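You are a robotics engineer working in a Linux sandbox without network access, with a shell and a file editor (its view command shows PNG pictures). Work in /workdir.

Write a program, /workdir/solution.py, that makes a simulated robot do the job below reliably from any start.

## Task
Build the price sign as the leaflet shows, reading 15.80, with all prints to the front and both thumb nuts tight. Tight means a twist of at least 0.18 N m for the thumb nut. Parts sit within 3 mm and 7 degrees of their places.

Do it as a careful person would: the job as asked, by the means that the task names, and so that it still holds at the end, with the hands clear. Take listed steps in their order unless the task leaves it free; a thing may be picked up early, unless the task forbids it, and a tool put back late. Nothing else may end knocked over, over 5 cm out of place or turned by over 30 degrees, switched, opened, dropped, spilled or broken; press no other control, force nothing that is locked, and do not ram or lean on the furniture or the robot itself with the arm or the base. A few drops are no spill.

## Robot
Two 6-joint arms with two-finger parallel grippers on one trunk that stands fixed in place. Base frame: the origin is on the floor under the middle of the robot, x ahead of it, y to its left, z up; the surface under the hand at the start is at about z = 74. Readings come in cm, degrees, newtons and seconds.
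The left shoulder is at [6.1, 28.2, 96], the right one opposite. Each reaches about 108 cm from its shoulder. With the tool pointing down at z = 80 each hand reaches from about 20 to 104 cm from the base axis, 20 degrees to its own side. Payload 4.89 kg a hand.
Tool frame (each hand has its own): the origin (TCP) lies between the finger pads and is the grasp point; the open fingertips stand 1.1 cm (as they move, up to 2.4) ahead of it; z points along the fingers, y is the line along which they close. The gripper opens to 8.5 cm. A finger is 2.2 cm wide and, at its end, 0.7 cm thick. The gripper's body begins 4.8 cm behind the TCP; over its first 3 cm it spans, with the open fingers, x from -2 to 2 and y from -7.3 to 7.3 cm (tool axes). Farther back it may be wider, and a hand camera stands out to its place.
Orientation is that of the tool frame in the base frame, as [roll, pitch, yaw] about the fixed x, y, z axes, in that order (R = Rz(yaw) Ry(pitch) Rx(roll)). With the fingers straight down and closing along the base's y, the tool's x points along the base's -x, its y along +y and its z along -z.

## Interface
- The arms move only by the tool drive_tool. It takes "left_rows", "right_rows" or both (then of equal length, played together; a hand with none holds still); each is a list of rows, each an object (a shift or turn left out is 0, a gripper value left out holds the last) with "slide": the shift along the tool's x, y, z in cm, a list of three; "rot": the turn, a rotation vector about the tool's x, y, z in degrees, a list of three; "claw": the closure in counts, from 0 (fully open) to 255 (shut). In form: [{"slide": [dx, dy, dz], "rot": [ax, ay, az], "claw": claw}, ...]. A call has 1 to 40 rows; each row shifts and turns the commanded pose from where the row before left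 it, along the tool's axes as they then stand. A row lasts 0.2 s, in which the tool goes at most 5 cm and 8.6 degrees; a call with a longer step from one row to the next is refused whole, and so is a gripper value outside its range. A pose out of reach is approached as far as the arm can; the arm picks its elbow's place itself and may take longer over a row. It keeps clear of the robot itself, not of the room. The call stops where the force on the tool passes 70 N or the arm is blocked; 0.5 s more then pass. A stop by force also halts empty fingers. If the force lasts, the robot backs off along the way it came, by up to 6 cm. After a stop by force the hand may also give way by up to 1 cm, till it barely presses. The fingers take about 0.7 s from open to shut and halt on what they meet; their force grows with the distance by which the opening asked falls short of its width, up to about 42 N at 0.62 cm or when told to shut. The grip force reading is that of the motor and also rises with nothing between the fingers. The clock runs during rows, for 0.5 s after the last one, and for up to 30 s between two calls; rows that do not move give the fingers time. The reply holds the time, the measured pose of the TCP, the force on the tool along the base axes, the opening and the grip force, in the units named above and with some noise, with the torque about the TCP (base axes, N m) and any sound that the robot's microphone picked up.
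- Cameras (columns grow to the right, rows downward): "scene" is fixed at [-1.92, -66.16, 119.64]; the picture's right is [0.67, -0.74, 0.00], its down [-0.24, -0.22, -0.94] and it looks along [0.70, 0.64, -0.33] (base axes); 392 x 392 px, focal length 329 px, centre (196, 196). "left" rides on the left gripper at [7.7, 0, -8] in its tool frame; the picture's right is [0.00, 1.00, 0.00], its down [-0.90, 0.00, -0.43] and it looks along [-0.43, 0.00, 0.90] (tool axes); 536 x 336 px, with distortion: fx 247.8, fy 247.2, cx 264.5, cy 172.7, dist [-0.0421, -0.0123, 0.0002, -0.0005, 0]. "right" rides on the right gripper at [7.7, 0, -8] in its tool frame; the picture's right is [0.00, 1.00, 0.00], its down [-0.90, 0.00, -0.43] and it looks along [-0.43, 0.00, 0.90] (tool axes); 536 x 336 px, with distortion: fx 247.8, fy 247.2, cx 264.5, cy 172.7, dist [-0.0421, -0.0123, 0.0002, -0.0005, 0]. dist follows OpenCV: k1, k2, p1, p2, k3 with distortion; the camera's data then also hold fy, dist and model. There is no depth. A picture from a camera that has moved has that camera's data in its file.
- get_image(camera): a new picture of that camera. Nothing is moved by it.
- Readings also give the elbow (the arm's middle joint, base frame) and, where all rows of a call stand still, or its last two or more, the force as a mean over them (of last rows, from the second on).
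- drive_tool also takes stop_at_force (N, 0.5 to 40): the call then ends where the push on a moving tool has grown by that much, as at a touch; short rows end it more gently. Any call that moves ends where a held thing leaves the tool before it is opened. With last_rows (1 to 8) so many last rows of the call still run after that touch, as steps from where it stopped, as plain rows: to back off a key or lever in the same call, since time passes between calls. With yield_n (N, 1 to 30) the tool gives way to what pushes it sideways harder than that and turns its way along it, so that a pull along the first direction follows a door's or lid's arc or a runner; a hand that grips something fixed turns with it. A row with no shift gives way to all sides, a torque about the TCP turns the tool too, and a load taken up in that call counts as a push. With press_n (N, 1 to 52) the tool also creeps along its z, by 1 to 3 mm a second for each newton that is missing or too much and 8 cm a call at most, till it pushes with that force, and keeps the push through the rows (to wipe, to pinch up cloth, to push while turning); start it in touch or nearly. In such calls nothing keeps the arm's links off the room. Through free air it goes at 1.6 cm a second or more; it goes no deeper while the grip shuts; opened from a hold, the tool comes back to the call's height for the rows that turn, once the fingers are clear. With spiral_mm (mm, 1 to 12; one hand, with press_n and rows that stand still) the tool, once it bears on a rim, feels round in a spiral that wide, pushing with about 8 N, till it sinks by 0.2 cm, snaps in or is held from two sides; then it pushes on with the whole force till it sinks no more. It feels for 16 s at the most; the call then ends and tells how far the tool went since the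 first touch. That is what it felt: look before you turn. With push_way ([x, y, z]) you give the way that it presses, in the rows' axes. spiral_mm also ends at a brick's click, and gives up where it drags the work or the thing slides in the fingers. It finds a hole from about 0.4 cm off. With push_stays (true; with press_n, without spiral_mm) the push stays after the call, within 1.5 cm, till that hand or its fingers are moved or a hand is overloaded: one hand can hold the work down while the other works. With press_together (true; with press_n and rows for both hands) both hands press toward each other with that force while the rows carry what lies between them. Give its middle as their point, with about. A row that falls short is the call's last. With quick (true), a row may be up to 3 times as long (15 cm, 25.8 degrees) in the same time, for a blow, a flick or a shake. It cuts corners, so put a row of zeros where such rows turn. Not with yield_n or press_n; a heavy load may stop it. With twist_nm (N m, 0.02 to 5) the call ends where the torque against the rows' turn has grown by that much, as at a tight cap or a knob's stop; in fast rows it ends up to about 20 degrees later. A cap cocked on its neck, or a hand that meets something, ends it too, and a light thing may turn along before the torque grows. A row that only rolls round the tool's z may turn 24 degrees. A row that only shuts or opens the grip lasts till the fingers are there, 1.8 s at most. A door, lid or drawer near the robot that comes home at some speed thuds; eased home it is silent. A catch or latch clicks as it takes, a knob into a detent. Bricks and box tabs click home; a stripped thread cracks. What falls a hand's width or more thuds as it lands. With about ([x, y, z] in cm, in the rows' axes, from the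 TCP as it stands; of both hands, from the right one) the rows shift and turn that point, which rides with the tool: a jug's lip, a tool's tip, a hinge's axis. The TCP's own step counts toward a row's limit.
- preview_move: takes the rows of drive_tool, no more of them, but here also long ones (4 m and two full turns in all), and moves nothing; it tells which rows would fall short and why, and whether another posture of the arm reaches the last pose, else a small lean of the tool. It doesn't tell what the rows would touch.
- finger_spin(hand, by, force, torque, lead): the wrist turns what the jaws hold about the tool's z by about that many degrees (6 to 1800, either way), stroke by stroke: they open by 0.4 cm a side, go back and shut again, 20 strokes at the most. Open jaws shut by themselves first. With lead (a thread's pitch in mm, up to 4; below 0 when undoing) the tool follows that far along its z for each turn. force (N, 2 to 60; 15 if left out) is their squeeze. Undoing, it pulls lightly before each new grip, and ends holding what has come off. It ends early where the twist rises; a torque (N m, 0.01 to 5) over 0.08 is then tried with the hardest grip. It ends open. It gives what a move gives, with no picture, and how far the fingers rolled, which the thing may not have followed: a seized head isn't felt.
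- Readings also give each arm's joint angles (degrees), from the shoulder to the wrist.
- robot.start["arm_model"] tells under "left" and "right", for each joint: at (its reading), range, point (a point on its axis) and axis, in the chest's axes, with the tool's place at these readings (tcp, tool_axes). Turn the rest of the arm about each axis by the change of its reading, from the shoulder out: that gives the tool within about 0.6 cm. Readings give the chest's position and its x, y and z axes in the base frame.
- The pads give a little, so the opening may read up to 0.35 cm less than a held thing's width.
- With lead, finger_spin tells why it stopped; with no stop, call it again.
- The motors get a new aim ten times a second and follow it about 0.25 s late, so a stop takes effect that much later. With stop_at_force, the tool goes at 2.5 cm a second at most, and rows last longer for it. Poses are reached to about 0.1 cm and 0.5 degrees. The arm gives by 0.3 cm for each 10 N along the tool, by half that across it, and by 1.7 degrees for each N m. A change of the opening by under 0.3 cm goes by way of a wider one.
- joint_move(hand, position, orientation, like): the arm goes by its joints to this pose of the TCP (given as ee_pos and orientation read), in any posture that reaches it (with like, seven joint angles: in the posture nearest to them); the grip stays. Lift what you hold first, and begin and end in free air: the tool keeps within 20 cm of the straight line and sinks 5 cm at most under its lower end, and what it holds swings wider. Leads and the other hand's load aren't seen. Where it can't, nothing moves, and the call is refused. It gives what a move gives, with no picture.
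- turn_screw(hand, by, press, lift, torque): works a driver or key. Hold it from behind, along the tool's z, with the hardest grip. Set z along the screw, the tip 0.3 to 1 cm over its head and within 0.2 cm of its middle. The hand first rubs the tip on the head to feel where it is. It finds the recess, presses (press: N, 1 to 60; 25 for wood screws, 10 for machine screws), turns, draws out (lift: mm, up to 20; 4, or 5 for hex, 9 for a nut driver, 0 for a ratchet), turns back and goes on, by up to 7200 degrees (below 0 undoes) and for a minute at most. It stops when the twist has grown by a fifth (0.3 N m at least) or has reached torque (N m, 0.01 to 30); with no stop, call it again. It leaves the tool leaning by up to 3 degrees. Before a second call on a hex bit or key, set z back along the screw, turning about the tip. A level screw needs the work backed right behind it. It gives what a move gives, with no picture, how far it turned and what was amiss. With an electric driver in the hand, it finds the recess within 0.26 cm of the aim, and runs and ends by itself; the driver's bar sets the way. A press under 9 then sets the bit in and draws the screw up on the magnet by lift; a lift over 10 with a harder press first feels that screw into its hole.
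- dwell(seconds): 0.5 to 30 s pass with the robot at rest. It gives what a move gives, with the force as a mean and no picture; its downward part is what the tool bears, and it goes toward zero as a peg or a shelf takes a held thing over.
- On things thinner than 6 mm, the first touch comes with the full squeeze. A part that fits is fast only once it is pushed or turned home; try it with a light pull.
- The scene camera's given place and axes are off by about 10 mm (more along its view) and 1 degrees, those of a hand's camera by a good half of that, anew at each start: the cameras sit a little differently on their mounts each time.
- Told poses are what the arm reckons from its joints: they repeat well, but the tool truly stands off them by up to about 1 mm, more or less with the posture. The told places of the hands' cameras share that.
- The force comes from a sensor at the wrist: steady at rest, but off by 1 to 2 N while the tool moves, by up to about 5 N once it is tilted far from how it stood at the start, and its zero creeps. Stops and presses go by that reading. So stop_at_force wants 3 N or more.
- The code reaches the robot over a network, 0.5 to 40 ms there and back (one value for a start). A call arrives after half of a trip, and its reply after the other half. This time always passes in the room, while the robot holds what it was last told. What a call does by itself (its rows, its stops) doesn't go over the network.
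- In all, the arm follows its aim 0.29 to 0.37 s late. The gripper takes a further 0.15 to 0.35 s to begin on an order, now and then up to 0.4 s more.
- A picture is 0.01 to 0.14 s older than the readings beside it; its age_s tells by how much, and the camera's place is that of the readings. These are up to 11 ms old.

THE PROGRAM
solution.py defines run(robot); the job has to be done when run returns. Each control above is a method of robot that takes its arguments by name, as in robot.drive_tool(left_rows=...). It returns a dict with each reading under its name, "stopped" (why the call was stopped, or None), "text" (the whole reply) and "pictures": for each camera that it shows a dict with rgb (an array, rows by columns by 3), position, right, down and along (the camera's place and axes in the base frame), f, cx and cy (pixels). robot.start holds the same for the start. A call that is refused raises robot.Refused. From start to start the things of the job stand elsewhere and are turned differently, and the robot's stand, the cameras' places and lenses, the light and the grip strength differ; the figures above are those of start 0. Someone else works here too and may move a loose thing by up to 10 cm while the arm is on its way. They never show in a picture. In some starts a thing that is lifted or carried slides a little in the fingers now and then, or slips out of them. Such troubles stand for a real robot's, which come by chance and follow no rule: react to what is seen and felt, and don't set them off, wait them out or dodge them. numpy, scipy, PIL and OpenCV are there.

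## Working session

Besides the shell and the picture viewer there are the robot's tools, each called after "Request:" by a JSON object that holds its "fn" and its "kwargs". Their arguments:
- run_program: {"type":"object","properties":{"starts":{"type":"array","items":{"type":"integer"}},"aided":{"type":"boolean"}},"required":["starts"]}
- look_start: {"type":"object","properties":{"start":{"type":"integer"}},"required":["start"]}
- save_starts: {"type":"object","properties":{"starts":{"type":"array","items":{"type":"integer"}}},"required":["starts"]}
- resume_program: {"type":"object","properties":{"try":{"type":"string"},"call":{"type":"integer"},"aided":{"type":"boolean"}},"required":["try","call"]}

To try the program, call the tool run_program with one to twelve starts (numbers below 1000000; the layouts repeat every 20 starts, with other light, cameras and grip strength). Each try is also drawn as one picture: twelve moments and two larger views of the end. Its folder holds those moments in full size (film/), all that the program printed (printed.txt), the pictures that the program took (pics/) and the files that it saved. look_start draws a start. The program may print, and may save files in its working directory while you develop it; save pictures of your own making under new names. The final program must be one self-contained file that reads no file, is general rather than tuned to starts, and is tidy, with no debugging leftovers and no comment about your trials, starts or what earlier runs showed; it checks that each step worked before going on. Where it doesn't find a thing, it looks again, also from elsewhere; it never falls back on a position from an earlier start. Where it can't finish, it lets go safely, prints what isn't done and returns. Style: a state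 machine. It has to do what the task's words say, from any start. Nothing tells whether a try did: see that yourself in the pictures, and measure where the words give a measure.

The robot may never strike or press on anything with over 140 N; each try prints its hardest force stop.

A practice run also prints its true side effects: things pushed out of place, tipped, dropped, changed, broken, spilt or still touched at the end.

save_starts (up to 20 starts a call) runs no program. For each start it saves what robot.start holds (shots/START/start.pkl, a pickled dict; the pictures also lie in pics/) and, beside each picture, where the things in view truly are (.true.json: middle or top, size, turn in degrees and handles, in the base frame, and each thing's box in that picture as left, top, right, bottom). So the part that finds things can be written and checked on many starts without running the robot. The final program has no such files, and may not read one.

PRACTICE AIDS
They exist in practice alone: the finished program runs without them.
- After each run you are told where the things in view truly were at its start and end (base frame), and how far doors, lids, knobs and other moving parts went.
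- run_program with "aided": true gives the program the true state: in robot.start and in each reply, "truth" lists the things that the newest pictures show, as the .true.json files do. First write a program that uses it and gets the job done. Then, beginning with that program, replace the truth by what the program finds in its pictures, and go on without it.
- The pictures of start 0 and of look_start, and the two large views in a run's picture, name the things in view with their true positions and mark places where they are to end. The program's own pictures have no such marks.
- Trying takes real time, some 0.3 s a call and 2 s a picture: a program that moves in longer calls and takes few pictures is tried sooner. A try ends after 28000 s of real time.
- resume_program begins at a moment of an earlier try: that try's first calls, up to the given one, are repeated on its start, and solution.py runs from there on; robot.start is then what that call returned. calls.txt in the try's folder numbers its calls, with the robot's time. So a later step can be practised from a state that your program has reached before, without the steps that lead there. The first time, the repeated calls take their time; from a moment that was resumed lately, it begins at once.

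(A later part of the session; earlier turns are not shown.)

```bash
cd /workdir; cat src/d_parts.py src/f_map.py src/h_stray.py
```

```text
# ---------------------------------------------------------------- the kit
# Every part has its origin in the middle of its foot, x along the sign in the way of reading,
# y to the back and z up. A post's groove lies on its +x side.

TABLE_HEIGHT = 74.0
PLATE, POCKET_RIM, SOCKET_RIM, POST_X = 1.6, 2.8, 4.4, 13.3
TILE_HEIGHT, POST_HEIGHT, STUD_HEIGHT = 7.0, 16.0, 18.4
RACK_FLOOR, RACK_RIM = 0.8, 2.0
RACK_SLOTS = (-9.9, -3.3, 3.3, 9.9)
POCKETS = {'1': -9.87, '5': -5.77, '.': -2.57, '8': 0.63, '0': 4.73, 'unit': 9.23}
TILE_WIDTHS = {'.': 1.6, 'unit': 4.2}


def base_solids():
    solids = [box('orange', both(30.28), both(8.9), (0.35, 1.46)),
              box('white', both(10.05), both(1.25, -3.4), (1.63, 1.65)),
              box('black', both(23.4), both(1.48), (PLATE, 2.73)),
              box('unknown', both(23.8), both(0.8), (2.6, 2.74))]
    for x in (-POST_X, POST_X):
        solids += [box('black', both(2.87, x), both(2.87), (PLATE, 4.35)),
                   box('unknown', both(2.2, x), both(2.2), (4.2, 4.36))]
    return solids


def tile_solids(name):
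    if name == 'unread':
        return [box('unknown', both(4.2), both(0.8), (0, TILE_HEIGHT))]
    width = TILE_WIDTHS.get(name, 3.4)
    solids = [box('red' if name == 'unit' else 'yellow', both(width - 0.04), both(0.79), (0.02, 6.97))]
    return solids + [box('unknown', both(width - 0.9), (-0.41, -0.39), (1.3, 6.3))]


def post_solids():
    """The sides of a post mirror the table; its top looks bluish."""
    return [box('mirror', both(2), both(2), (0, 15.9)), box('steel', (-1, 0.4), both(2), (15.9, 15.97)),
            box('steel', (0.4, 1), (-1, -0.53), (15.9, 15.97)), box('steel', (0.4, 1), (0.53, 1), (15.9, 15.97)),
            box('unknown', (0.45, 1.01), both(1.0), (7, 15.91)), rod('steel', 0, 0, 0.3, (15.97, STUD_HEIGHT))]


def bar_solids():
    return [box('black', both(24.36), both(1.78), (0.06, 1.34)), box('black', both(25.55), both(0.37), (0.1, 1.35))]


def board_solids():
    return [box('white', both(25.55), both(0.41), (0, 7.18)), box('teal', both(24.3), (-0.215, -0.2), (0.25, 6.98)),
            box('unknown', both(23), (-0.225, -0.2), (0.8, 6.3))]


def rail_solids():
    return [box('orange', both(29.17), both(2.39), (0.04, 1.18)), box('black', both(3.08), both(1.07), (1.18, 2.57)),
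            box('unknown', both(2.4), both(0.5), (2.5, 2.58))] + \
           [rod('hole', x, 0, 0.36, (1.17, 1.19)) for x in (-POST_X, POST_X)]


def nut_solids():
    return [rod('black', 0, 0, 1.28, (0.6, 1.52)), rod('brass', 0, 0, 0.62, (0.01, 0.6)),
            rod('hole', 0, 0, 0.3, (0, 1.6))]


def star_solids():
    return [box('red', both(2.37), both(0.38), (0, 3)), box('unknown', both(4.4), (-0.2, -0.18), (4, 6.4))] + \
           [box('red', both(5.03), both(0.38), both(5.03), shift(z=5.2) @ turn('y', 45 + 30 * k)) for k in range(3)]


def rack_solids(length, slot):
    return [box('wood', both(length - 0.05), (s * slot / 2, s * 2.2), (0.6, 1.95)) for s in (-1, 1)] + \
           [box('unknown', both(length - 0.1), both(4.3), (0, 0.6))]


def post_holder_solids():
    return [box('wood', both(11.97), both(5.98), (0, 0.74))] + \
           [box('wood', both(3.7, x), both(3.7), (0.74, 2.97)) for x in (-3.5, 3.5)]


def leaflet_solids():
    return [box('paper', both(42), (0, 0.2), (0, 29.7), turn('x', -27)),
            box('unknown', both(39), (-0.02, 0), (1.5, 28.2), turn('x', -27))]


def finger_tip(opening):
    """How far the fingertips stand ahead of the grasp point."""
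    return 2.4 - 1.3 * (max(opening, 0.0) / 8.5) ** 2.5


def finger_solids(opening):
    tip, y, solids = finger_tip(opening), opening / 2, [box('unknown', both(5.0), both(7.6), (-12, -4.6))]
    for s in (-1, 1):
        solids += [box('unknown', both(2.3), (s * (y - 0.03), s * (y + 0.78)), (tip - 4, tip + 0.05)),
                   box('unknown', both(1.9), (s * (y + 0.7), s * (y + 1.5)), (tip - 5, tip - 0.7)),
                   box('unknown', both(4.2), (s * (y + 0.1), s * (y + 2.4)), (-9, tip - 3.2)),
                   box('unknown', both(3.2), (s * y, s * max(y + 5.0, 6.6)), (-9, tip - 3.7))]
    return solids


def hand_solids(opening):
    """The whole hand, with its wrist and its camera."""
    return finger_solids(opening) + [box('unknown', both(8.4), both(8.4), (-34, -8.5)),
                                     box('unknown', both(4), both(14.6), (-9, -4.8)),
                                     box('unknown', (2, 10.5), both(5), (-12.6, -6.5))]


# ---------------------------------------------------------------- finding things on the table

def open_sight(view):
    """1 where the picture shows the room, 0 where it shows the hand itself."""
    width, height = view.camera.size
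    grid = np.stack(np.meshgrid(np.arange(2, width, 4), np.arange(2, height, 4)), -1)
    depth = cast(view.pose[:3, 3], view.rays(grid.reshape(-1, 2)), [(view.tool, s) for s in view.masks])[0]
    free = cv2.erode(np.isinf(depth).reshape(grid.shape[:2]).astype(np.uint8), np.ones((3, 3)))
    return cv2.resize(free, (width, height), interpolation=cv2.INTER_NEAREST).astype(np.float32)


def ramp(value, low, high):
    return np.clip((value - low) / (high - low), 0, 1)


def tints(rgb):
    """How much each pixel, balanced on the table's colour, looks like each of the kit's colours (0 to 1)."""
    r, g, b = np.moveaxis(rgb, -1, 0)
    total = r + g + b + 20
    warm, ruddy = (r - b) / total - 0.045, (r - g) / total - 0.016
    depth, hue = np.hypot(warm, ruddy), np.degrees(np.arctan2(ruddy, warm))

    def around(middle, width):
        return ramp(np.abs(hue - middle), width + 5, width)

    yellow, red = ramp(depth, 0.08, 0.22) * around(-2, 12), ramp(depth, 0.12, 0.35) * around(52, 11)
    plain = ramp(depth, 0.2, 0.11)
    return {'orange': ramp(depth, 0.2, 0.4) * around(31, 6), 'yellow': yellow, 'red': red,
            'print': np.maximum(ramp(depth, 0.15, 0.3) * around(25, 38) * (1 - around(28, 4)), yellow),
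            'brass': ramp(depth, 0.05, 0.13) * around(8, 11), 'steel': ramp(-warm, 0.03, 0.06),
            'wood': ramp(depth, 0.04, 0.11) * ramp(depth, 0.36, 0.28) * around(22, 9),
            'teal': ramp(-ruddy, 0.04, 0.12), 'cool': ramp(-warm, 0.015, 0.04), 'plain': plain,
            'white': ramp(-warm, 0.015, 0.035) * ramp(total, 330, 430) * plain, 'table': ramp(depth, 0.04, 0.02),
            'dark': ramp(total, 370, 250) * plain * ramp(-warm, 0.0, 0.03)}


def table_colour(views):
    """The colour that the table has in these views."""
    return np.median(np.vstack([v.sample(pixels)[v.camera.inside(pixels) & (v.sample(pixels, open_sight(v)) > 0.9)]
                                for v in views for pixels in [v.pixels(TABLE_SPOTS)]]), 0)


TABLE_SPOTS = np.array([(x, y, TABLE_HEIGHT) for x in range(30, 80, 2) for y in range(-50, 52, 2)], float)


class Patch:
    """A rectangle at height z that should have a tint, which a ring round it (from that far out) should lack.
    An upright one is a cut through a face that need not show in every view."""

    def __init__(self, tint, z, xs, ys, ring=0.5, upright=False):
        self.tint, self.z, self.xs, self.ys, self.ring, self.upright = tint, z, xs, ys, ring, upright

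    def kernel(self, yaw, cell):
        reach = np.hypot(np.abs(self.xs).max(), np.abs(self.ys).max()) + (self.ring or 0) + 2
        ticks = np.arange(-int(reach / cell), int(reach / cell) + 1) * cell
        c, s = np.cos(np.radians(yaw)), np.sin(np.radians(yaw))
        x, y = c * ticks + s * ticks[:, None], c * ticks[:, None] - s * ticks
        outside = np.maximum(np.maximum(self.xs[0] - x, x - self.xs[1]), np.maximum(self.ys[0] - y, y - self.ys[1]))
        inner = ramp(outside, cell / 2, -cell / 2)
        if self.ring is None:
            return (inner / inner.sum()).astype(np.float32)
        ring = ramp(np.abs(outside - self.ring - 0.6), 0.6 + cell / 2, 0.6 - cell / 2)
        return (inner / inner.sum() - ring / ring.sum()).astype(np.float32)


class Map:
    """What several views show of a stretch of the table, laid out as seen from above."""

    def __init__(self, views, xs, ys, cell=0.4):
        self.views, self.cell = views, cell
        self.xs, self.ys = np.arange(*xs, cell), np.arange(*ys, cell)
        self.sights = [open_sight(v) for v in views]
        self.tints = [tints(cv2.GaussianBlur(v.rgb, (0, 0), 0.8)) for v in views]
        self.levels = {}

    def layer(self, tint, z, power=1):
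        """The mean of a tint over the level z above the table; masked where no view shows it.
        A higher power favours the views that show the tint."""
        if z not in self.levels:
            x, y = np.meshgrid(self.xs, self.ys)
            points = np.stack([x, y, np.full_like(x, TABLE_HEIGHT + z)], -1)
            self.levels[z] = []
            for view, sight in zip(self.views, self.sights):
                pixels = view.pixels(points).astype(np.float32)
                nearness = (40 / np.linalg.norm(points - view.pose[:3, 3], axis=2)) ** 2
                self.levels[z].append((pixels, cv2.remap(sight, pixels, None, cv2.INTER_NEAREST) * nearness))
        total = sum(cv2.remap(image[tint], pixels, None, cv2.INTER_LINEAR) ** power * weight
                    for image, (pixels, weight) in zip(self.tints, self.levels[z]))
        weights = sum(weight for _, weight in self.levels[z])
        return np.ma.array((total / np.maximum(weights, 1e-3)) ** (1 / power), np.float32, mask=weights < 1e-3)

    def search(self, patches, yaws, count=1, apart=5.0, allowed=None):
        """The best places for a pattern of patches, as (score, pose on the table)."""
        layers = [self.layer(p.tint, p.z, 3 if p.upright else 1).filled(0) for p in patches]
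        best, turned = np.full(layers[0].shape, -1.0), np.zeros(layers[0].shape)
        for yaw in yaws:
            scores = [cv2.filter2D(layer, -1, p.kernel(yaw, self.cell), borderType=cv2.BORDER_CONSTANT)
                      for p, layer in zip(patches, layers)]
            score = np.prod(np.maximum(scores, 0.02), 0) ** (1 / len(patches))
            turned[score > best] = yaw
            best = np.maximum(best, score)
        x, y = np.meshgrid(self.xs, self.ys)
        if allowed is not None:
            best[~allowed(x, y)] = -1
        found = []
        for _ in range(count):
            k = np.unravel_index(best.argmax(), best.shape)
            found.append((float(best[k]), planar(x[k], y[k], TABLE_HEIGHT, turned[k])))
            best[np.hypot(x - x[k], y - y[k]) < apart] = -1
        return found


def table_edges(views):
    """The x at which the table begins, and the y at which it ends on the left, where a wall may stand."""
    def edge(area, axis, ticks, sign):
        profile = np.ma.median(area.layer('cool', 0.0), axis=axis)
        steps = sign * np.convolve(np.ma.diff(profile).filled(0), np.ones(5), 'same')
        return float(ticks[steps.argmax()] if steps.max() > 0.25 else ticks[-1 if sign > 0 else 0])

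    front, left = Map(views, (14, 48), (-40, 45)), Map(views, (36, 95), (25, 90))
    return edge(front, 0, front.xs, -1), edge(left, 1, left.ys, 1)


# ---------------------------------------------------------------- a part that has fallen

TINT_OF = {'black': 'dark', 'hole': 'dark', 'white': 'cool', 'teal': 'cool', 'mirror': 'steel'}
PRINTED = ('tile', 'star', 'board')
LEAST_MERIT = 0.58
ROUGH_CLIMB = ((24, 2.0), (12, 1.0), (6, 0.4))
FINE_CLIMB = ((100, 1.2), (50, 0.6), (20, 0.3), (8, 0.15))


def skin(solids, count):
    """About count spots on the surface of a part: their places, their areas as vectors along the normals,
    and their materials. A print counts as what it is printed on."""
    low, high = bounds(solids)
    size, plain, spots = high - low, [], []
    for s in solids:
        plain.append((np.eye(4), Solid(MATERIALS[plain[-1][1].material], s.pose, s.half, s.is_round)
                      if s.material == UNKNOWN else s))
    cell = np.sqrt(2 * (size @ np.roll(size, 1)) / count)
    for k, side in product(range(3), (-1, 1)):
        counts = np.where(np.arange(3) == k, 1, np.maximum(2, np.round(size / cell))).astype(int)
        grid = np.meshgrid(*(a + (np.arange(n) + 0.5) / n * d for a, d, n in zip(low, size, counts)))
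        eye = (low + high) / 2 + 500 * side * np.eye(3)[k]
        rays = np.stack(grid, -1).reshape(-1, 3) - eye
        depth, material, normal = cast(eye, rays, plain)
        hit = np.isfinite(depth)
        normal[normal[:, k] * side < 0.1] = side * np.eye(3)[k]
        area = np.prod(size / counts) / size[k] / np.abs(normal[hit]).sum(1, keepdims=True)
        spots.append((eye + rays[hit] * depth[hit, None], normal[hit] * area, material[hit]))
    return (np.concatenate(column) for column in zip(*spots))


class Silhouette:
    """Where several views show a part's colours that no known thing accounts for, and the poses that explain it."""

    def __init__(self, part, views, scene):
        self.part, self.views, self.scene = part, views, scene
        self.points, self.areas, self.materials = skin(part.solids, 260)
        low, high = bounds(part.solids)
        self.middle, self.half = frame((low + high) / 2), (high - low) / 2
        names, self.layer = np.unique([TINT_OF.get(MATERIALS[m], MATERIALS[m]) for m in self.materials], return_inverse=True)
        self.pictures = [self.picture(view, names) for view in views]
        self.supports = Obstacles(pieces(scene.things), TABLE_HEIGHT)
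        self.dice = np.random.default_rng(0)

    def picture(self, view, names):
        """The view without distortion: for each tint, 1 where it is unexplained and -1 where it is lacking;
        and the depth of the known things."""
        camera, scene = view.camera, self.scene
        grid = np.stack(np.meshgrid(*map(np.arange, camera.size)), -1)
        rays = np.dstack([(grid - camera.centre) / camera.focal, np.ones(grid.shape[:2])])
        placed = [(t.pose, s) for t in scene.things for s in t.solids
                  if s.material != UNKNOWN or t.kind in ('board', 'leaflet')]
        table = box('table', (scene.front_edge + 1, scene.back_edge - 3), (-75, scene.left_edge - 1), (70, TABLE_HEIGHT - 0.3))
        placed += [(np.eye(4), table)] + [(view.tool, s) for s in view.masks]
        depth, material, _ = cast(view.pose[:3, 3], rays[::2, ::2].reshape(-1, 3) @ view.pose[:3, :3].T, placed)
        depth, material = (a.reshape(rays[::2, ::2].shape[:2]).repeat(2, 0).repeat(2, 1) for a in (depth, material))
        shown, layers = tints(view.sample(camera.pixels(rays), cv2.GaussianBlur(view.rgb, (0, 0), 0.7))), []
        for name in names:
            tint = cv2.morphologyEx(shown[name], cv2.MORPH_CLOSE, np.ones((9, 9) if self.part.kind in PRINTED else (3, 3)))
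            explained = (tints(PALETTE)[name] > 0.3)[material] | (material == UNKNOWN) | np.isinf(depth)
            explained = cv2.dilate(explained.astype(np.uint8), np.ones((7, 7)))
            layers.append(cv2.GaussianBlur(tint * (2 - explained) - 1, (0, 0), 1.0))
        return np.pad(layers, ((0, 0), (1, 1), (1, 1))), np.pad(depth, 1, constant_values=np.inf)

    def weigh(self, poses):
        """For each pose, the picture area that agrees with it less that which doesn't, and the area in all."""
        poses = poses.astype(np.float32)
        points = poses[:, :3, :3] @ self.points.T.astype(np.float32) + poses[:, :3, 3:]
        areas = poses[:, :3, :3] @ self.areas.T.astype(np.float32)
        sizes = np.linalg.norm(self.areas, axis=1).astype(np.float32)
        telling = (self.materials != MIRROR) | (areas[:, 2] > 0.5 * sizes)
        lowest = points[:, 2].min(1) - TABLE_HEIGHT
        astray = np.maximum(np.maximum(-0.1 - lowest, lowest - 21), 0)
        score, total = np.zeros(len(poses)), np.full(len(poses), 1e-6)
        for view, (layers, depth) in zip(self.views, self.pictures):
            T, camera = view.pose.astype(np.float32), view.camera
            rays = points - T[:3, 3:]
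            x, y, z = np.moveaxis(T[:3, :3].T @ rays, 1, 0)
            z = np.maximum(z, 14)
            area = np.maximum(-(areas * rays).sum(1), 0) / z ** 3 * float(camera.focal.prod())
            u, v = (np.clip(w / z * float(f) + float(c + 1.5), 0, n + 1).astype(int)
                    for w, f, c, n in zip((x, y), camera.focal, camera.centre, camera.size))
            agreement = np.where(depth[v, u] < z - 0.3, -0.1, layers[self.layer, v, u] * telling)
            score += (area * agreement).sum(1)
            total += (area * telling).sum(1)
        return score - 0.3 * astray * total, total

    def climb(self, poses, stages):
        """Improve the poses by random steps; each stage gives how many to keep and the size (cm) of the steps."""
        middle, half = self.middle, self.half
        levers = np.r_[1, 1, 1, np.hypot(np.roll(half, 1), np.roll(half, 2)) / 1.5]
        for keep, size in stages:
            poses = poses[np.argsort(-self.weigh(poses)[0])[:keep]]
            keep = len(poses)
            for _ in range(8):
                steps = self.dice.normal(size=(keep * 16, 6)) * self.dice.random((keep * 16, 6)) * size / levers
                steps[::16] = 0
                tries = poses.repeat(16, 0) @ middle @ step_frames(steps) @ inv(middle)
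                poses = tries[self.weigh(tries)[0].reshape(keep, 16).argmax(1) + 16 * np.arange(keep)]
        return poses[np.argsort(-self.weigh(poses)[0])]

    def turned(self, count):
        """Poses at the origin that are turned every way, half of them square to the table."""
        turns = Rotation.from_euler('z', self.dice.uniform(0, 7, (count, 1))) * \
            Rotation.create_group('O')[self.dice.integers(0, 24, count)]
        steps = np.c_[np.zeros((count, 3)), turns.as_rotvec()]
        steps[::2, 3:] = Rotation.from_quat(self.dice.normal(size=(count, 4))).as_rotvec()[::2]
        return step_frames(steps)

    def guesses(self, count):
        """Poses on or a little over the table, each of which lays a spot of the part on an unexplained pixel."""
        guesses = [np.empty((0, 4, 4))]
        for view, (layers, _) in zip(self.views, self.pictures):
            pixels = np.argwhere(layers.max(0) > 0.2)[:, ::-1] - 1
            if len(pixels):
                poses, camera, eye = self.turned(count), view.camera, view.pose[:3, 3]
                rays = np.c_[(self.dice.choice(pixels, count) - camera.centre) / camera.focal, np.ones(count)]
                rays = rays @ view.pose[:3, :3].T
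                upward = poses[:, 2, :3] @ self.areas.T / np.linalg.norm(self.areas, axis=1)
                telling = upward > np.where(self.materials == MIRROR, 0.5, -0.1)
                chosen = self.points[(self.dice.random(telling.shape) * telling).argmax(1)]
                spots = np.einsum('nij,nj->ni', poses[:, :3, :3], chosen)
                heights = spots[:, 2] - (poses[:, 2, :3] @ self.points.T).min(1) + 8 * self.dice.random(count) ** 3
                depths = (TABLE_HEIGHT + heights - eye[2]) / np.minimum(rays[:, 2], -0.1)
                poses[:, :3, 3] = eye + rays * depths[:, None] - spots
                guesses.append(poses)
        return np.concatenate(guesses)

    def candidates(self, near):
        """The spots where the part may be and their merits, the likeliest first."""
        poses, matches = self.guesses(8000), []
        for _ in range(16):
            if len(poses):
                middles = (poses @ self.middle)[:, :2, 3]
                seed = middles[np.linalg.norm(middles - near[:2], axis=1).argmin()]
                local = np.linalg.norm(middles - seed, axis=1) < 8 + self.half.max()
                pose = self.climb(poses[local][:2000], ROUGH_CLIMB)[:1]
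                matches.append((np.divide(*self.weigh(pose))[0], pose))
                poses = poses[~local]
        results = [self.polish(pose) for _, pose in sorted(matches, key=lambda match: -match[0])[:6]]
        return [((pose @ self.middle)[:3, 3], merit) for pose, merit in sorted(results, key=lambda r: -r[1])]

    def trace(self, spot):
        """The pose of the part, which lies about the spot, and its merit."""
        around = step_frames(np.c_[spot + self.dice.normal(size=(2000, 3)), np.zeros((2000, 3))])
        poses = np.concatenate([around @ self.turned(2000) @ inv(self.middle), self.guesses(2000)])
        near = np.linalg.norm((poses @ self.middle)[:, :3, 3] - spot, axis=1) < 6
        return self.polish(self.climb(poses[near], FINE_CLIMB)[:4])

    def best_fit(self, starts):
        """Fit the part to the edges from each pose; gives the best result and its merit (up to 1)."""
        middle, results = self.middle, []
        solids = [s.moved(inv(middle)) for s in self.part.solids]
        for start in starts:
            body = Body(solids, start @ middle)
            fit = Fit(self.views, {body: spread(0.6, 0.6, 0.6, 8, 8, 8)}, self.scene.things, reaches=(5, 3, 2))
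            results.append((body.pose @ inv(middle), fit.share(body)))
        poses, shares = map(np.array, zip(*results))
        scores, totals = self.weigh(poses)
        afloat = self.supports.clearances(poses, np.c_[self.points, np.zeros(len(self.points))])
        shares -= 0.3 * ramp(afloat, 0.5, 1.5)
        note('trace', shares, scores / totals.max())
        best = np.argmax(shares + 1.5 * scores / totals.max())
        return poses[best], (2 * shares[best] + scores[best] / totals[best]) / 3

    def polish(self, poses):
        """The best pose, and its merit, that the edges give from these: as they are, squared and flipped."""
        pose, _ = self.best_fit([*poses, *(squared(pose, self.points) for pose in poses)])
        body = self.part.solids[0].pose
        for axis in 'xy':
            pose, merit = self.best_fit([pose, squared(pose, self.points), pose @ body @ turn(axis, 180) @ inv(body)])
        rest = squared(pose, self.points)
        on_table = abs(apply(rest, self.points)[:, 2].min() - TABLE_HEIGHT) < 0.01
        moved = np.linalg.norm(apply(rest, self.points) - apply(pose, self.points), axis=1).max()
        return rest if on_table and moved < 0.3 else pose, merit


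def squared(pose, points):
    """The pose turned about its top till one of its axes is vertical, and set on the table if that is near."""
    k = np.abs(pose[2, :3]).argmax()
    axis, world = pose[:3, k] * np.sign(pose[2, k]), apply(pose, points)
    top = frame(world[world @ axis > np.quantile(world @ axis, 0.8) - 0.01].mean(0))
    pose = top @ frame(rot=Rotation.align_vectors([(0, 0, 1)], [axis])[0].as_matrix()) @ inv(top) @ pose
    height = apply(pose, points)[:, 2].min() - TABLE_HEIGHT
    return shift(z=-height * (height < 1.0)) @ pose


def print_on(view, part, margin=0.0):
    """The hues on the part's front."""
    width, y = (np.ptp(bounds(part.solids), axis=0)[:2] / 2).round(1)
    xs, zs = (both(3.6), (4.2, 6.4)) if part.kind == 'star' else (both(2 * width - 0.5), (1.8, 6.6))
    rgb = face(view, part, np.add(xs, (-margin, margin + 0.01)), np.add(zs, (-margin, margin + 0.01)), -y)
    return cv2.GaussianBlur(rgb / (rgb.sum(2, keepdims=True) + 20), (0, 0), 1.2)


def orient(part, views):
    """Of the poses in which a printed part looks the same but for its print, give it the one that shows the print
    as it was read. False if none does, as when it lies on its face."""
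    pose, centre, matches = part.pose, shift(z=part.height / 2), []
    for spin, flip in product((0, 180), (0,) if part.kind == 'star' else (0, 180)):
        part.pose = pose @ centre @ turn('z', spin) @ turn('y', flip) @ inv(centre)
        eyes = [apply(inv(part.pose @ centre), view.pose[:3, 3]) for view in views]
        seen = [print_on(view, part, 0.2) for view, eye in zip(views, eyes) if -eye[1] > 0.25 * np.linalg.norm(eye)]
        scores = [cv2.matchTemplate(hues, part.print, cv2.TM_CCOEFF_NORMED).max() for hues in seen
                  if hues[3:-3, 3:-3].std((0, 1)).sum() > 0.35 * part.print.std((0, 1)).sum()]
        matches.append((max(scores, default=0.0), part.pose))
    note('orient', np.array([m[0] for m in matches]))
    score, best = max(matches, key=lambda match: match[0])
    part.pose = best if score > 0.5 else pose
    return score > 0.5
```

```bash
cd /workdir; cat src/g_scene.py src/c_fit.py
```

```text
# ---------------------------------------------------------------- what stands where

SHAPES = {'base': base_solids, 'post': post_solids, 'bar': bar_solids, 'board': board_solids, 'rail': rail_solids,
          'nut': nut_solids, 'star': star_solids, 'leaflet': leaflet_solids, 'post rack': post_holder_solids,
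          'tile rack': lambda: rack_solids(26, 0.92), 'board rack': lambda: rack_solids(24, 0.5),
          'star rack': lambda: rack_solids(9, 0.5)}
LOADS = {'tile rack': [('tile', x, 0) for x in RACK_SLOTS], 'post rack': [('post', -3.5, 0), ('post', 3.5, 180)],
         'board rack': [('board', 0, 0)], 'star rack': [('star', 0, 0)]}
PATCHES = {
    'base': [Patch('orange', 1.5, both(30.3), both(8.9)), Patch('plain', 1.5, both(10), both(1.1, -3.4), None)],
    'rail': [Patch('orange', 1.2, both(29.2), both(2.4))],
    'bar': [Patch('dark', 1.2, both(24.4), both(1.8)), Patch('plain', 1.2, both(24.4), both(6), None)],
    'nut': [Patch('dark', 1.2, both(2.1), both(2.1)), Patch('plain', 1.2, both(6), both(6), None)],
    'tile rack': [Patch('wood', 2.0, both(26), both(4.4))],
    'star rack': [Patch('wood', 2.0, both(9), both(4.4))],
    'board rack': [Patch('wood', 2.0, both(24), both(4.4))],
    'post rack': [Patch('wood', 0.8, both(12), both(6))],
    'leaflet': [Patch('white', 0.8, both(42), (0.2, 1.4), None), Patch('table', 0, both(42), (-2.5, -0.6), None),
                Patch('white', 4, both(42), (-1, 5))],
}
RIDER_PATCHES = {'tile': ('print', 2.0), 'star': ('red', 6.0), 'board': ('cool', 24.0)}
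KIT = ('base', 'leaflet', 'tile rack', 'tile rack', 'star rack', 'board rack', 'post rack', 'rail', 'bar', 'nut', 'nut')
LEAST_MATCH = {'base': 0.27, 'leaflet': 0.14, 'tile rack': 0.45, 'star rack': 0.48, 'board rack': 0.27,
               'post rack': 0.28, 'rail': 0.5, 'bar': 0.52, 'nut': 0.68}
ON_TABLE = spread(1.5, 1.5, 0.03, 0.03, 0.03, 8)
SURE = 0.46
STILL = (0, 1)


class Thing(Body):
    """A part, a rack or the base. What stands in a carrier moves with it."""

    def __init__(self, kind, pose, carrier=None):
        self.kind, self.carrier, self.home, self.print = kind, carrier, None, None
        self.placed, self.astray = False, False
        self.name = 'unread' if kind == 'tile' else kind
        super().__init__(tile_solids(self.name) if kind == 'tile' else SHAPES[kind](), pose)

    def label(self, name):
        if self.kind == 'tile':
            self.name, self.solids = name, tile_solids(name)

    @property
    def height(self):
        return bounds(self.solids)[1][2]

    @property
    def middle(self):
        return apply(self.pose, np.mean(bounds(self.solids), 0))

    @property
    def root(self):
        return self.carrier or self


class Scene:
    """The things found so far, and the walls."""

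    def __init__(self):
        self.things, self.front_edge, self.left_edge = [], 20.0, 80.0

    @property
    def back_edge(self):
        """The table reaches at least as far as the leaflet's stand."""
        return min([t.pose[0, 3] + 21 for t in self.every('leaflet')] + [115.0])

    def walls(self):
        """The walls, and the robot's own trunk."""
        return [Body([box('unknown', (-30, 20), both(90), (0, 100))], np.eye(4)),
                Body([box('unknown', (-60, 160), (0, 30), (0, 220))], shift(y=self.left_edge)),
                Body([box('unknown', (0, 30), (-160, 160), (0, 220))], shift(x=self.back_edge))]

    def map(self, views):
        return Map(views, (self.front_edge + 1, self.back_edge - 4), (-56, self.left_edge - 1))

    def every(self, kind):
        return [t for t in self.things if t.kind == kind]

    def riders(self, thing):
        return [t for t in self.things if t.carrier is thing]

    def whole(self, thing):
        """The thing and what stands in it, as one body."""
        extra = [s.moved(inv(thing.pose) @ t.pose) for t in self.riders(thing) for s in t.solids]
        return Body(thing.solids + extra, thing.pose)

    def move(self, thing, pose):
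        for rider in self.riders(thing):
            rider.pose = pose @ inv(thing.pose) @ rider.pose
        thing.pose = pose

    def around(self, thing):
        """What else may hide the thing in a picture."""
        return [t for t in self.things
                if thing not in (t, t.carrier) and np.linalg.norm(t.pose[:2, 3] - thing.pose[:2, 3]) < 35]

    def refine(self, thing, views, reach):
        """Fit a thing that is within reach (cm) of its pose to the views; gives the share of confirmed edges."""
        body, others = self.whole(thing), self.around(thing)
        length = np.ptp(bounds(thing.solids), axis=0)[0]
        swing = STILL if thing.kind == 'nut' else (min(12, 70 * reach / length), 9)
        snap(body, views, others, step_grid((reach, 17), (reach, 17), STILL, STILL, STILL, swing))
        fit = Fit(views, {body: ON_TABLE}, others, reaches=(4, 2.5))
        self.move(thing, planar(*body.pose[:2, 3], TABLE_HEIGHT, yaw_of(body.pose)))
        return fit.support(body)

    def confirm(self, thing, view):
        """Touch up a thing's pose if the view shows it about there; else leave it and give False."""
        was, body = thing.pose, self.whole(thing)
        fit = Fit([view], {body: spread(0.15, 0.15, 0.03, 0.03, 0.03, 0.4)}, self.around(thing), reaches=(4, 2.5))
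        self.move(thing, planar(*body.pose[:2, 3], TABLE_HEIGHT, yaw_of(body.pose)))
        note('confirm', fit.support(body))
        if fit.support(body) > SURE or self.refine(thing, [view], 1.0) > SURE:
            return True
        self.move(thing, was)
        return False

    def align(self, views, thing):
        """Correct the views' poses by a thing whose pose is taken as right."""
        Fit(views, {}, self.around(thing), [self.whole(thing)], slip=spread(0.15, 0.15, 0.1, 0.2, 0.2, 0.3),
            reaches=(4, 2.5))

    def measure(self, part, views, steps, allowed):
        """The share of a part's edges that the views confirm, and its pose relative to where it is taken to be."""
        body, others = Body(part.solids, part.pose), self.around(part)
        snap(body, views, others, steps)
        fit = Fit(views, {body: allowed}, others, reaches=(3, 2))
        return fit.share(body), inv(part.pose) @ body.pose

    def post_lean(self, post, views):
        """How far a post's top stands off its place, along the sign."""
        miss = self.measure(post, views, step_grid(STILL, STILL, STILL, STILL, (2.5, 11), STILL),
                            spread(0.05, 0.05, 0.05, 0.3, 1.5, 2))[1]
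        return apply(miss, (0, 0, STUD_HEIGHT))[0] * (post.pose[:3, 0] @ post.carrier.pose[:3, 0])

    def free_places(self, part, rest, near):
        """Poses of a part that rests that way on the table with room all round; the best and nearest first."""
        brink = Body([box('unknown', (0, self.front_edge + 3), both(200), (0, 100))], np.eye(4))
        others, places = Obstacles(self.things + self.walls() + [brink], 0), []
        rest = shift(*-apply(rest, np.mean(bounds(part.solids), 0))[:2]) @ rest
        spots = np.array([shift(x, y) for x in range(41, 78, 3) for y in range(-36, 37, 3)])
        for yaw in range(0, 360, 30):
            pose = turn('z', yaw) @ rest
            balls = body_balls(Body(part.solids, pose))
            rooms = others.clearances(spots, balls[np.linspace(0, len(balls) - 1, 12).astype(int)])
            merits = np.minimum(rooms, 12) - 0.05 * np.linalg.norm(spots[:, :2, 3] - near[:2, 3], axis=1)
            places += [(merits[k] - 0.01 * gap(pose, near)[1], spots[k] @ pose) for k in np.argsort(-merits)[:40:8]]
        return [pose for _, pose in sorted(places, key=lambda place: -place[0])]

    def patches(self, thing):
        patches = list(PATCHES[thing.kind])
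        for rider in self.riders(thing):
            if rider.kind in RIDER_PATCHES and not rider.placed:
                tint, width = RIDER_PATCHES[rider.kind]
                patches.append(Patch(tint, 6.0, both(width, (inv(thing.pose) @ rider.pose)[0, 3]), both(0.7), None, True))
        return patches

    def vacant(self, thing, x, y):
        """Where on a grid the thing's middle could be without lying in another thing."""
        free = np.ones(x.shape, bool)
        for other in self.things:
            if other is not thing and other.carrier is None:
                low, high = bounds(other.solids)
                local = apply(inv(other.pose), np.stack([x, y, np.full_like(x, TABLE_HEIGHT)], -1))[..., :2]
                free &= (np.maximum(low[:2] - local, local - high[:2]) > 0.9).any(-1)
        return free

    def locate(self, thing, area, yaws, strictness=1.0, within=999.0):
        """Look for the thing in the mapped area and put it at the best match. False if nothing matches."""
        was, matches = thing.pose, []

        def allowed(x, y):
            return self.vacant(thing, x, y) & (np.hypot(x - was[0, 3], y - was[1, 3]) < within)

        for score, pose in area.search(self.patches(thing), yaws, 7 if thing.kind == 'leaflet' else 3, 3.0, allowed):
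            if not matches or score > 0.7 * matches[0][1]:
                self.move(thing, pose)
                support = self.refine(thing, area.views, 2.0)
                vacant = self.vacant(thing, *thing.pose[:2, 3:]).all()
                matches.append((score * (support + 0.25) * vacant, score, thing.pose, support))
        best = max(matches, key=lambda match: match[0])
        thing.matches = matches
        found = best[0] > strictness * LEAST_MATCH[thing.kind]
        self.move(thing, best[2] if found else was)
        return found

    def discover(self, kind, area, strictness=1.0):
        """Add a thing of that kind, with what stands in it, if the area shows one."""
        thing = Thing(kind, np.eye(4))
        new = [thing] + [Thing(part, planar(x, 0, RACK_FLOOR, yaw), thing) for part, x, yaw in LOADS.get(kind, [])]
        self.things += new
        yaws = {'base': range(-180, 180, 3), 'nut': (0,), 'leaflet': range(-120, -59, 3)}.get(kind, range(-180, 0, 3))
        if not self.locate(thing, area, yaws, strictness):
            self.things = [t for t in self.things if t not in new]

    def missing(self):
        kinds = list(KIT)
        for thing in self.things:
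            if thing.kind in kinds:
                kinds.remove(thing.kind)
        return kinds


# ---------------------------------------------------------------- prints and grooves

SEGMENTS = {'a': (both(1.65), both(0.5, 6.2)), 'g': (both(1.65), both(0.5, 4.15)), 'd': (both(1.65), both(0.5, 2.1)),
            'f': (both(0.5, -0.92), (4.25, 6.0)), 'b': (both(0.5, 0.92), (4.25, 6.0)),
            'e': (both(0.5, -0.92), (2.3, 4.05)), 'c': (both(0.5, 0.92), (2.3, 4.05)),
            'i': (both(0.45), (2.35, 6.0)), 'p': (both(0.65), both(0.65, 2.2))}
GLYPHS = {'0': 'abcdef', '1': 'i', '2': 'abdeg', '3': 'abcdg', '4': 'bcfg', '5': 'acdfg', '6': 'acdefg', '7': 'abc',
          '8': 'abcdefg', '9': 'abcdfg', '.': 'p', None: ''}


def face(view, part, xs, zs, y):
    """The colours on an upright plane of a part, in cells of a millimetre."""
    x, z = np.meshgrid(np.arange(*xs, 0.1), np.arange(*zs, 0.1))
    return view.sample(view.pixels(apply(part.pose, np.stack([x, np.full_like(x, y), z], -1))))


def redness(rgb):
    return ramp(rgb[..., 1] / (rgb[..., 0] + 10), 0.75, 0.35)


def glyph_picture(name):
    x, z = np.meshgrid(np.arange(-1.3, 1.31, 0.1), np.arange(1.7, 6.61, 0.1))
    picture = np.zeros_like(x)
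    for xs, zs in (SEGMENTS[key] for key in GLYPHS[name]):
        picture[(x > xs[0]) & (x < xs[1]) & (z > zs[0]) & (z < zs[1])] = 1
    return cv2.GaussianBlur(picture, (0, 0), 0.8)


def read_tile(rgb):
    """What is printed on a tile's face, given with a margin; None if nothing can be read."""
    ink = redness(rgb)
    if ink.mean() > 0.52:
        return 'unit' if (ink[8:-8, 8:-8] < 0.4).mean() > 0.05 else None

    def misfit(name):
        picture = glyph_picture(name)
        windows = np.lib.stride_tricks.sliding_window_view(ink, picture.shape).reshape(-1, *picture.shape)
        return min(np.abs(cv2.GaussianBlur(window - picture, (0, 0), 1.5)).max() for window in windows)

    misfits = {name: misfit(name) for name in GLYPHS}
    best, second = sorted(misfits, key=misfits.get)[:2]
    note('misfits', best, misfits[best], second, misfits[second])
    return best if misfits[best] < 0.85 * misfits[second] else None


def read_front(view, part):
    """The name of a tile, the board or the star if the view shows its print on the front, else None."""
    if part.kind == 'tile':
        return read_tile(face(view, part, (-1.7, 1.71), (1.3, 7.01), -0.4))
    if part.kind == 'board':
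        note('teal', tints(face(view, part, both(22), (2, 6.5), -0.2))['teal'].mean())
        return 'board' if tints(face(view, part, both(22), (2, 6.5), -0.2))['teal'].mean() > 0.15 else None
    note('red', tints(face(view, part, both(3.6), (4.4, 6.0), -0.2))['red'].mean())
    return 'star' if tints(face(view, part, both(3.6), (4.4, 6.0), -0.2))['red'].mean() < 0.6 else None


def groove_turn(views, post):
    """By how much to turn a post's frame to have its x toward the groove, which shows as a notch in its top:
    darker than that, or less blue. None if the views leave it in doubt."""
    spot = np.array([(x, y, POST_HEIGHT) for x in (0.55, 0.68, 0.8) for y in (-0.3, -0.1, 0.1, 0.3)])
    points = np.vstack([apply(post.pose @ turn('z', angle), spot) for angle in (0, 90, 180, 270)])
    stud, signs = rod('steel', 0, 0, 0.42, (POST_HEIGHT, STUD_HEIGHT + 0.1)), []
    for view in views:
        eye = view.pose[:3, 3]
        hidden = cast(eye, points - eye, [(post.pose, stud)] + [(view.tool, s) for s in view.masks])[0] < 1
        r, g, b = view.sample(view.pixels(points)).T
        sign = np.ma.array(12 * (r - b) / (r + g + b + 20) - np.log(r + g + b + 20), mask=hidden).reshape(4, -1)
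        signs.append(sign - np.ma.median(sign))
    levels = np.ma.hstack(signs).mean(1).filled(0)
    note('groove', levels)
    second, best = np.argsort(levels)[-2:]
    return 90 * best if levels[best] - levels[second] > 0.15 else None


# ---------------------------------------------------------------- fitting shapes to edges

class Body:
    """A rigid thing: its solids and its pose."""

    def __init__(self, solids, pose):
        self.solids, self.pose = solids, pose


class Edges:
    """The edges that a body should show in a view, and where the picture has them."""

    def __init__(self, view, body, others, spacing=4.0, clear=2.2):
        self.view, self.body = view, body
        pose, eye = body.pose, view.pose[:3, 3]
        points, ways, owner = [np.empty((0, 3))], [np.empty((0, 3))], [np.empty(0, int)]
        for k, solid in enumerate(body.solids):
            if solid.material != UNKNOWN:
                local = apply(inv(pose @ solid.pose), eye)
                p, w = outline(solid, local, spacing * np.linalg.norm(local) / view.camera.focal[0])
                points.append(apply(solid.pose, p))
                ways.append(w @ solid.pose[:3, :3].T)
                owner.append(np.full(len(p), k))
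        self.points, self.ways, self.owner = np.vstack(points), np.vstack(ways), np.concatenate(owner)
        self.contrast = np.zeros((len(self.points), 3))
        self.sides = np.zeros((len(self.points), 2), int)
        at, across = self.project()
        depth = apply(inv(view.pose) @ pose, self.points)[:, 2]
        keep = view.camera.inside(at, 4) & (depth > 2)
        self.select(keep)
        at, across, depth = at[keep], across[keep], depth[keep]
        placed = [(b.pose, s) for b in [body] + list(others) for s in b.solids]
        placed += [(view.tool @ view.slip, s) for s in view.masks]
        probes = at[:, None] + across[:, None] * np.array([-clear, -0.1, 0.1, clear])[:, None]
        far, material, normal = cast(eye, view.rays(probes.reshape(-1, 2)), placed)
        far, material, normal = far.reshape(-1, 4), material.reshape(-1, 4), normal.reshape(-1, 4, 3)
        material[(material == MIRROR) & (normal[..., 2] > 0.7)] = STEEL
        self.sides = material[:, 1:3]
        self.contrast = edge_contrast(material[:, 1], normal[:, 1], material[:, 2], normal[:, 2])
        crease = material[:, 1] == material[:, 2]
        plain = [(material[:, i] == material[:, j]) & (((normal[:, i] * normal[:, j]).sum(1) > 0.9) | ~crease)
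                 for i, j in ((0, 1), (2, 3))]
        visible = np.abs(far[:, 1:3].min(1) - depth) < 0.1
        self.select(plain[0] & plain[1] & visible & (material != UNKNOWN).all(1) & self.contrast.any(1))
        self.found = np.zeros((len(self.points), 2))
        self.across = np.zeros((len(self.points), 2))
        self.strength = np.zeros(len(self.points))

    def select(self, keep):
        for name in ('points', 'ways', 'owner', 'contrast', 'sides'):
            setattr(self, name, getattr(self, name)[keep])

    def project(self):
        T = inv(self.view.pose) @ self.body.pose
        at = self.view.camera.pixels(apply(T, self.points))
        way = self.view.camera.pixels(apply(T, self.points + 0.01 * self.ways)) - at
        way /= np.linalg.norm(way, axis=1, keepdims=True) + 1e-12
        return at, np.c_[-way[:, 1], way[:, 0]]

    def search(self, reach):
        """Look across each edge, reach pixels either way, for the step in colour."""
        if not len(self.points):
            return
        at, self.across = self.project()
        way = np.c_[self.across[:, 1], -self.across[:, 0]]
        t = np.arange(-reach - 1.5, reach + 1.6, 0.5)
        line = at[:, None] + t[:, None] * self.across[:, None]
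        rgb = sum(self.view.sample(line + s * way[:, None]) for s in (-1.2, 0.0, 1.2)) / 3
        level = np.einsum('ntc,nc->nt', rgb, self.contrast)
        slope = level[:, 4:] + level[:, 3:-1] - level[:, 1:-3] - level[:, :-4]
        t = t[2:-2]
        peaks = (slope[:, 1:-1] >= slope[:, :-2]) & (slope[:, 1:-1] > slope[:, 2:])
        score = np.where(peaks, slope[:, 1:-1], 0) / (1 + (t[1:-1] / reach) ** 2)
        k, n = score.argmax(1) + 1, np.arange(len(at))
        a, b, c = slope[n, k - 1], slope[n, k], slope[n, k + 1]
        offset = t[k] + 0.25 * np.clip((a - c) / np.minimum(a - 2 * b + c, -1e-6), -1, 1)
        self.found = at + offset[:, None] * self.across
        self.strength = np.where(score.max(1) > 0, np.clip((b - 6) / 24, 0, 1), 0)

    def misses(self):
        T = inv(self.view.pose) @ self.body.pose
        return ((self.view.camera.pixels(apply(T, self.points)) - self.found) * self.across).sum(1)

    def slopes(self, G):
        """How the misses change as the edges take a step in the frame G (given in the camera's frame)."""
        X = apply(inv(self.view.pose) @ self.body.pose, self.points)
        camera = self.view.camera
        g = np.stack([((camera.pixels(X + 1e-3 * e) - camera.pixels(X)) * self.across).sum(1) * 1e3
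                      for e in np.eye(3)], 1) @ G[:3, :3]
        return np.c_[g, np.cross(apply(inv(G), X), g)]


def edge_contrast(first, first_normal, second, second_normal):
    """The unit colour direction that rises from the first face to the second (zero: no useful edge)."""
    def colour(material, normal):
        return PALETTE[material] * np.where(normal[:, 2:] > 0.7, 1.0, 0.65)

    a, b = colour(first, first_normal), colour(second, second_normal)
    step = b - a
    ground = PALETTE[TABLE] / np.linalg.norm(PALETTE[TABLE])
    hue = step - (step @ ground)[:, None] * ground
    shadow_proof = np.isin([first, second], (TABLE, MIRROR)).any(0) & (np.linalg.norm(hue, axis=1) > 22)
    step = np.where(shadow_proof[:, None], hue, step)
    size = np.linalg.norm(step, axis=1, keepdims=True)
    return np.where(size > 22, step / np.maximum(size, 1e-6), 0.0)


class Fit:
    """Least squares on edges. free maps each body to the spread allowed about its present pose;
    mount and slip do the same for the cameras' mounts and for the told pose of each view.
    Known bodies stay where they are, and the others only hide things."""

    def __init__(self, views, free, others=(), known=(), mount=None, slip=None, reaches=(6, 3, 2), spacing=4.0):
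        self.unknowns = [(body, 'pose', s) for body, s in free.items()]
        if mount is not None:
            self.unknowns += [(c, 'mount', mount) for c in {id(v.camera): v.camera for v in views}.values()]
        if slip is not None:
            self.unknowns += [(v, 'slip', slip) for v in views]
        self.priors = [getattr(thing, name) for thing, name, _ in self.unknowns]
        self.edges, bodies = [], [*free, *known]
        for reach in reaches:
            self.edges = [Edges(v, b, [o for o in [*bodies, *others] if o is not b], spacing)
                          for v in views for b in bodies]
            for e in self.edges:
                e.search(reach)
            for scale in (0.6, 0.35, 0.25):
                self.improve(max(0.35, reach * scale))

    def improve(self, scale):
        n = 6 * len(self.unknowns)
        H, g = np.zeros((n, n)), np.zeros(n)
        for k, (thing, name, allowed) in enumerate(self.unknowns):
            rows = np.arange(6 * k, 6 * k + 6)
            H[rows, rows] = 1 / allowed ** 2
            g[rows] = frame_step(inv(self.priors[k]) @ getattr(thing, name)) / allowed ** 2
        for e in self.edges:
            if not len(e.points):
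                continue
            miss, J = e.misses(), np.zeros((len(e.points), n))
            for k, (thing, _, _) in enumerate(self.unknowns):
                if thing is e.body:
                    J[:, 6 * k:6 * k + 6] = e.slopes(inv(e.view.pose) @ e.body.pose)
                elif thing is e.view.camera:
                    J[:, 6 * k:6 * k + 6] = -e.slopes(np.eye(4))
                elif thing is e.view:
                    J[:, 6 * k:6 * k + 6] = -e.slopes(inv(e.view.camera.mount))
            weight = e.strength / (1 + (miss / scale) ** 2) ** 2 / 0.6 ** 2
            H += J.T @ (J * weight[:, None])
            g += J.T @ (miss * weight)
        step = -np.linalg.solve(H, g)
        for k, (thing, name, _) in enumerate(self.unknowns):
            setattr(thing, name, getattr(thing, name) @ step_frame(step[6 * k:6 * k + 6]))

    def tally(self, body, view=None):
        """How many of the body's edges the pictures confirm and how many they should, for its x and its y.
        Mere folds count less than changes of colour."""
        seen, expected = np.zeros(2), np.full(2, 1.0)
        for e in self.edges:
            if e.body is body and view in (None, e.view) and len(e.points):
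                weight = e.slopes(inv(e.view.pose) @ body.pose)[:, :2] ** 2
                weight /= (weight.sum(1, keepdims=True) + 1e-6) * np.where(e.sides[:, :1] == e.sides[:, 1:], 4, 1)
                seen += weight[(np.abs(e.misses()) < 1.3) & (e.strength > 0.15)].sum(0)
                expected += weight.sum(0)
        return seen, expected

    def share(self, body):
        seen, expected = self.tally(body)
        return float(seen.sum() / expected.sum())

    def support(self, body, view=None):
        """The share of confirmed edges in the worse of the body's x and y, as far as these show any."""
        seen, expected = self.tally(body, view)
        return float((seen / expected)[expected >= min(5.0, expected.max())].min())


def snap(body, views, others, steps):
    """Give the body that one of the small steps (six-vectors) after which the views show most of its edges."""
    votes = -1e-3 * np.abs(steps).sum(1)
    for view in views:
        e = Edges(view, body, others, 5.0)
        if len(e.points):
            at, across = e.project()
            T = inv(view.pose) @ body.pose
            moves = [view.camera.pixels(apply(T @ step_frame(1e-3 * unit), e.points)) - at for unit in np.eye(6)]
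            spots = np.round(at + np.tensordot(steps, np.array(moves) * 1e3, 1)).astype(int)
            spots = np.clip(spots, 0, view.camera.size - 1)
            wanted = (across[:, :, None] * e.contrast[:, None, :]).reshape(-1, 6).astype(np.float32)
            rise = np.einsum('snk,nk->sn', view.gradient[spots[..., 1], spots[..., 0]], wanted)
            votes += np.clip((rise - 1.5) / 7, 0, 1).sum(1)
    body.pose = body.pose @ step_frame(steps[votes.argmax()])


def step_grid(*reaches_and_counts):
    """All steps on a grid, given as (reach, count) for each of the six freedoms."""
    ticks = [np.linspace(-reach, reach, count) for reach, count in reaches_and_counts]
    return np.stack(np.meshgrid(*ticks), -1).reshape(-1, 6) * spread(1, 1, 1, 1, 1, 1)
```

```bash
cd /workdir; cat solution.py | head -70; ls runs | tail -12; cat runs/026*/printed.txt | cut -c1-700 | head -60; cat tools/sub.py tools/summ.py
```

```text
def run(robot):
    for rows in ([{'slide':[0,0,5]}],[{'slide':[0,0,5]},{'slide':[25,0,0]},{'slide':[0,0,10],'rot':[0,60,0]}],[{'slide':[0,-40,0]},{'slide':[25,0,0]}],[{'slide':[0,0,0]}]):
        r=robot.preview_move(left_rows=rows); print({k:v for k,v in r.items()})
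024_start103
024_start104
024_start105
024_start108
024_start111
025_start120
025_start121
025_start122
025_start123
025_start124
025_start125
026_start0
{'stopped': None, 'text': 'every row is in reach', 'every row is in reach': '', 'truth': [{'name': 'sign base', 'centre': [70.8, -1.8, 76.2], 'size': [30.4, 9.0, 4.4], 'yaw': -88.0, 'tilt': 0, 'foot_top_z': [74.0, 78.4]}, {'name': 'number one tile', 'centre': [55.7, 26.4, 78.3], 'size': [3.4, 0.9, 7.0], 'yaw': -75.0, 'tilt': 0, 'foot_top_z': [74.8, 81.8]}, {'name': 'number five tile', 'centre': [73.9, 18.9, 78.3], 'size': [3.4, 0.9, 7.0], 'yaw': -91.0, 'tilt': 0, 'foot_top_z': [74.8, 81.8]}, {'name': 'decimal point tile', 'centre': [57.5, 20.0, 78.3], 'size': [1.6, 0.9, 7.0], 'yaw': -75.0, 'tilt': 0, 'foot_top_z': [74.8, 81.8]}, {'name': 'number eight tile', 'centre': [74.4, 38.6, 78.3], 'si
{'stopped': None, 'text': 'every row is in reach', 'every row is in reach': '', 'truth': [{'name': 'sign base', 'centre': [70.8, -1.8, 76.2], 'size': [30.4, 9.0, 4.4], 'yaw': -88.0, 'tilt': 0, 'foot_top_z': [74.0, 78.4]}, {'name': 'number one tile', 'centre': [55.7, 26.4, 78.3], 'size': [3.4, 0.9, 7.0], 'yaw': -75.0, 'tilt': 0, 'foot_top_z': [74.8, 81.8]}, {'name': 'number five tile', 'centre': [73.9, 18.9, 78.3], 'size': [3.4, 0.9, 7.0], 'yaw': -91.0, 'tilt': 0, 'foot_top_z': [74.8, 81.8]}, {'name': 'decimal point tile', 'centre': [57.5, 20.0, 78.3], 'size': [1.6, 0.9, 7.0], 'yaw': -75.0, 'tilt': 0, 'foot_top_z': [74.8, 81.8]}, {'name': 'number eight tile', 'centre': [74.4, 38.6, 78.3], 'si
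{'stopped': None, 'text': 'left hand would fall short: row 1, 2 (row 1: the arm would meet the other arm; short by 5.7 cm and 0.0 degrees; another posture of the arm reaches the last pose)', 'left hand would fall short': 'row 1, 2 (row 1: the arm would meet the other arm; short by 5.7 cm and 0.0 degrees; another posture of the arm reaches the last pose)', 'truth': [{'name': 'sign base', 'centre': [70.8, -1.8, 76.2], 'size': [30.4, 9.0, 4.4], 'yaw': -88.0, 'tilt': 0, 'foot_top_z': [74.0, 78.4]}, {'name': 'number one tile', 'centre': [55.7, 26.4, 78.3], 'size': [3.4, 0.9, 7.0], 'yaw': -75.0, 'tilt': 0, 'foot_top_z': [74.8, 81.8]}, {'name': 'number five tile', 'centre': [73.9, 18.9, 78.3], 'siz
{'stopped': None, 'text': 'every row is in reach', 'every row is in reach': '', 'truth': [{'name': 'sign base', 'centre': [70.8, -1.8, 76.2], 'size': [30.4, 9.0, 4.4], 'yaw': -88.0, 'tilt': 0, 'foot_top_z': [74.0, 78.4]}, {'name': 'number one tile', 'centre': [55.7, 26.4, 78.3], 'size': [3.4, 0.9, 7.0], 'yaw': -75.0, 'tilt': 0, 'foot_top_z': [74.8, 81.8]}, {'name': 'number five tile', 'centre': [73.9, 18.9, 78.3], 'size': [3.4, 0.9, 7.0], 'yaw': -91.0, 'tilt': 0, 'foot_top_z': [74.8, 81.8]}, {'name': 'decimal point tile', 'centre': [57.5, 20.0, 78.3], 'size': [1.6, 0.9, 7.0], 'yaw': -75.0, 'tilt': 0, 'foot_top_z': [74.8, 81.8]}, {'name': 'number eight tile', 'centre': [74.4, 38.6, 78.3], 'si
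def sub(p,*pairs):
    p='/workdir/'+p; s=open(p).read()
    for a,b in zip(pairs[::2],pairs[1::2]):
        assert a in s,(p,a); s=s.replace(a,b)
    open(p,'w').write(s)
def cut(p,a,b,new):
    p='/workdir/'+p; s=open(p).read(); i=s.index(a); j=len(s) if b is None else s.index(b,i)
    open(p,'w').write(s[:i]+new+s[j:])
import sys,re,glob,numpy as np,collections
D=collections.defaultdict(list)
for f in [g for a in sys.argv[1:] for g in sorted(glob.glob(f'/workdir/runs/{a}*/notes.txt'))]:
    lab=''
    for l in open(f):
        if l.startswith('['):
            w=l.split(); lab=w[3] if len(w)>3 else ''; lab='tile' if lab in('1','5','.','8','0','unit') else lab; continue
        w=l.split()
        if not w: continue
        num=lambda s:[float(x) for x in re.findall(r'-?\d+\.?\d*',s)]
        try:
            if w[0]=='found' and w[1] in('left','right'): D['found',lab].append([float(w[2])]+num(l.split('err')[1])[:4])
            if w[0]=='above' and 'err' in l: D['above',lab].append(num(l.split(')')[1].split('err')[0])+num(l.split('err')[1])[:4])
            if w[0]=='base' and 'err' in l: D['base',lab].append([float(w[1])]+num(l.split('err')[1])[:4])
            if w[0]=='verify': D['verify',lab].append(num(l.split('err')[0])[:7])
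            if w[0]=='lifted': D['lifted',lab].append(num(l))
            if w[0]=='stopped' : D['stopped',lab].append(num(l.split('[')[-1]))
        except Exception as e: print(f,l,e)
np.set_printoptions(precision=2,suppress=True,linewidth=200)
for k in sorted(D):
    n=max(len(x) for x in D[k]); A=np.array([x for x in D[k] if len(x)==n])
    print(k,len(A),'min',A.min(0),'med',np.median(A,0),'max',A.max(0))
```

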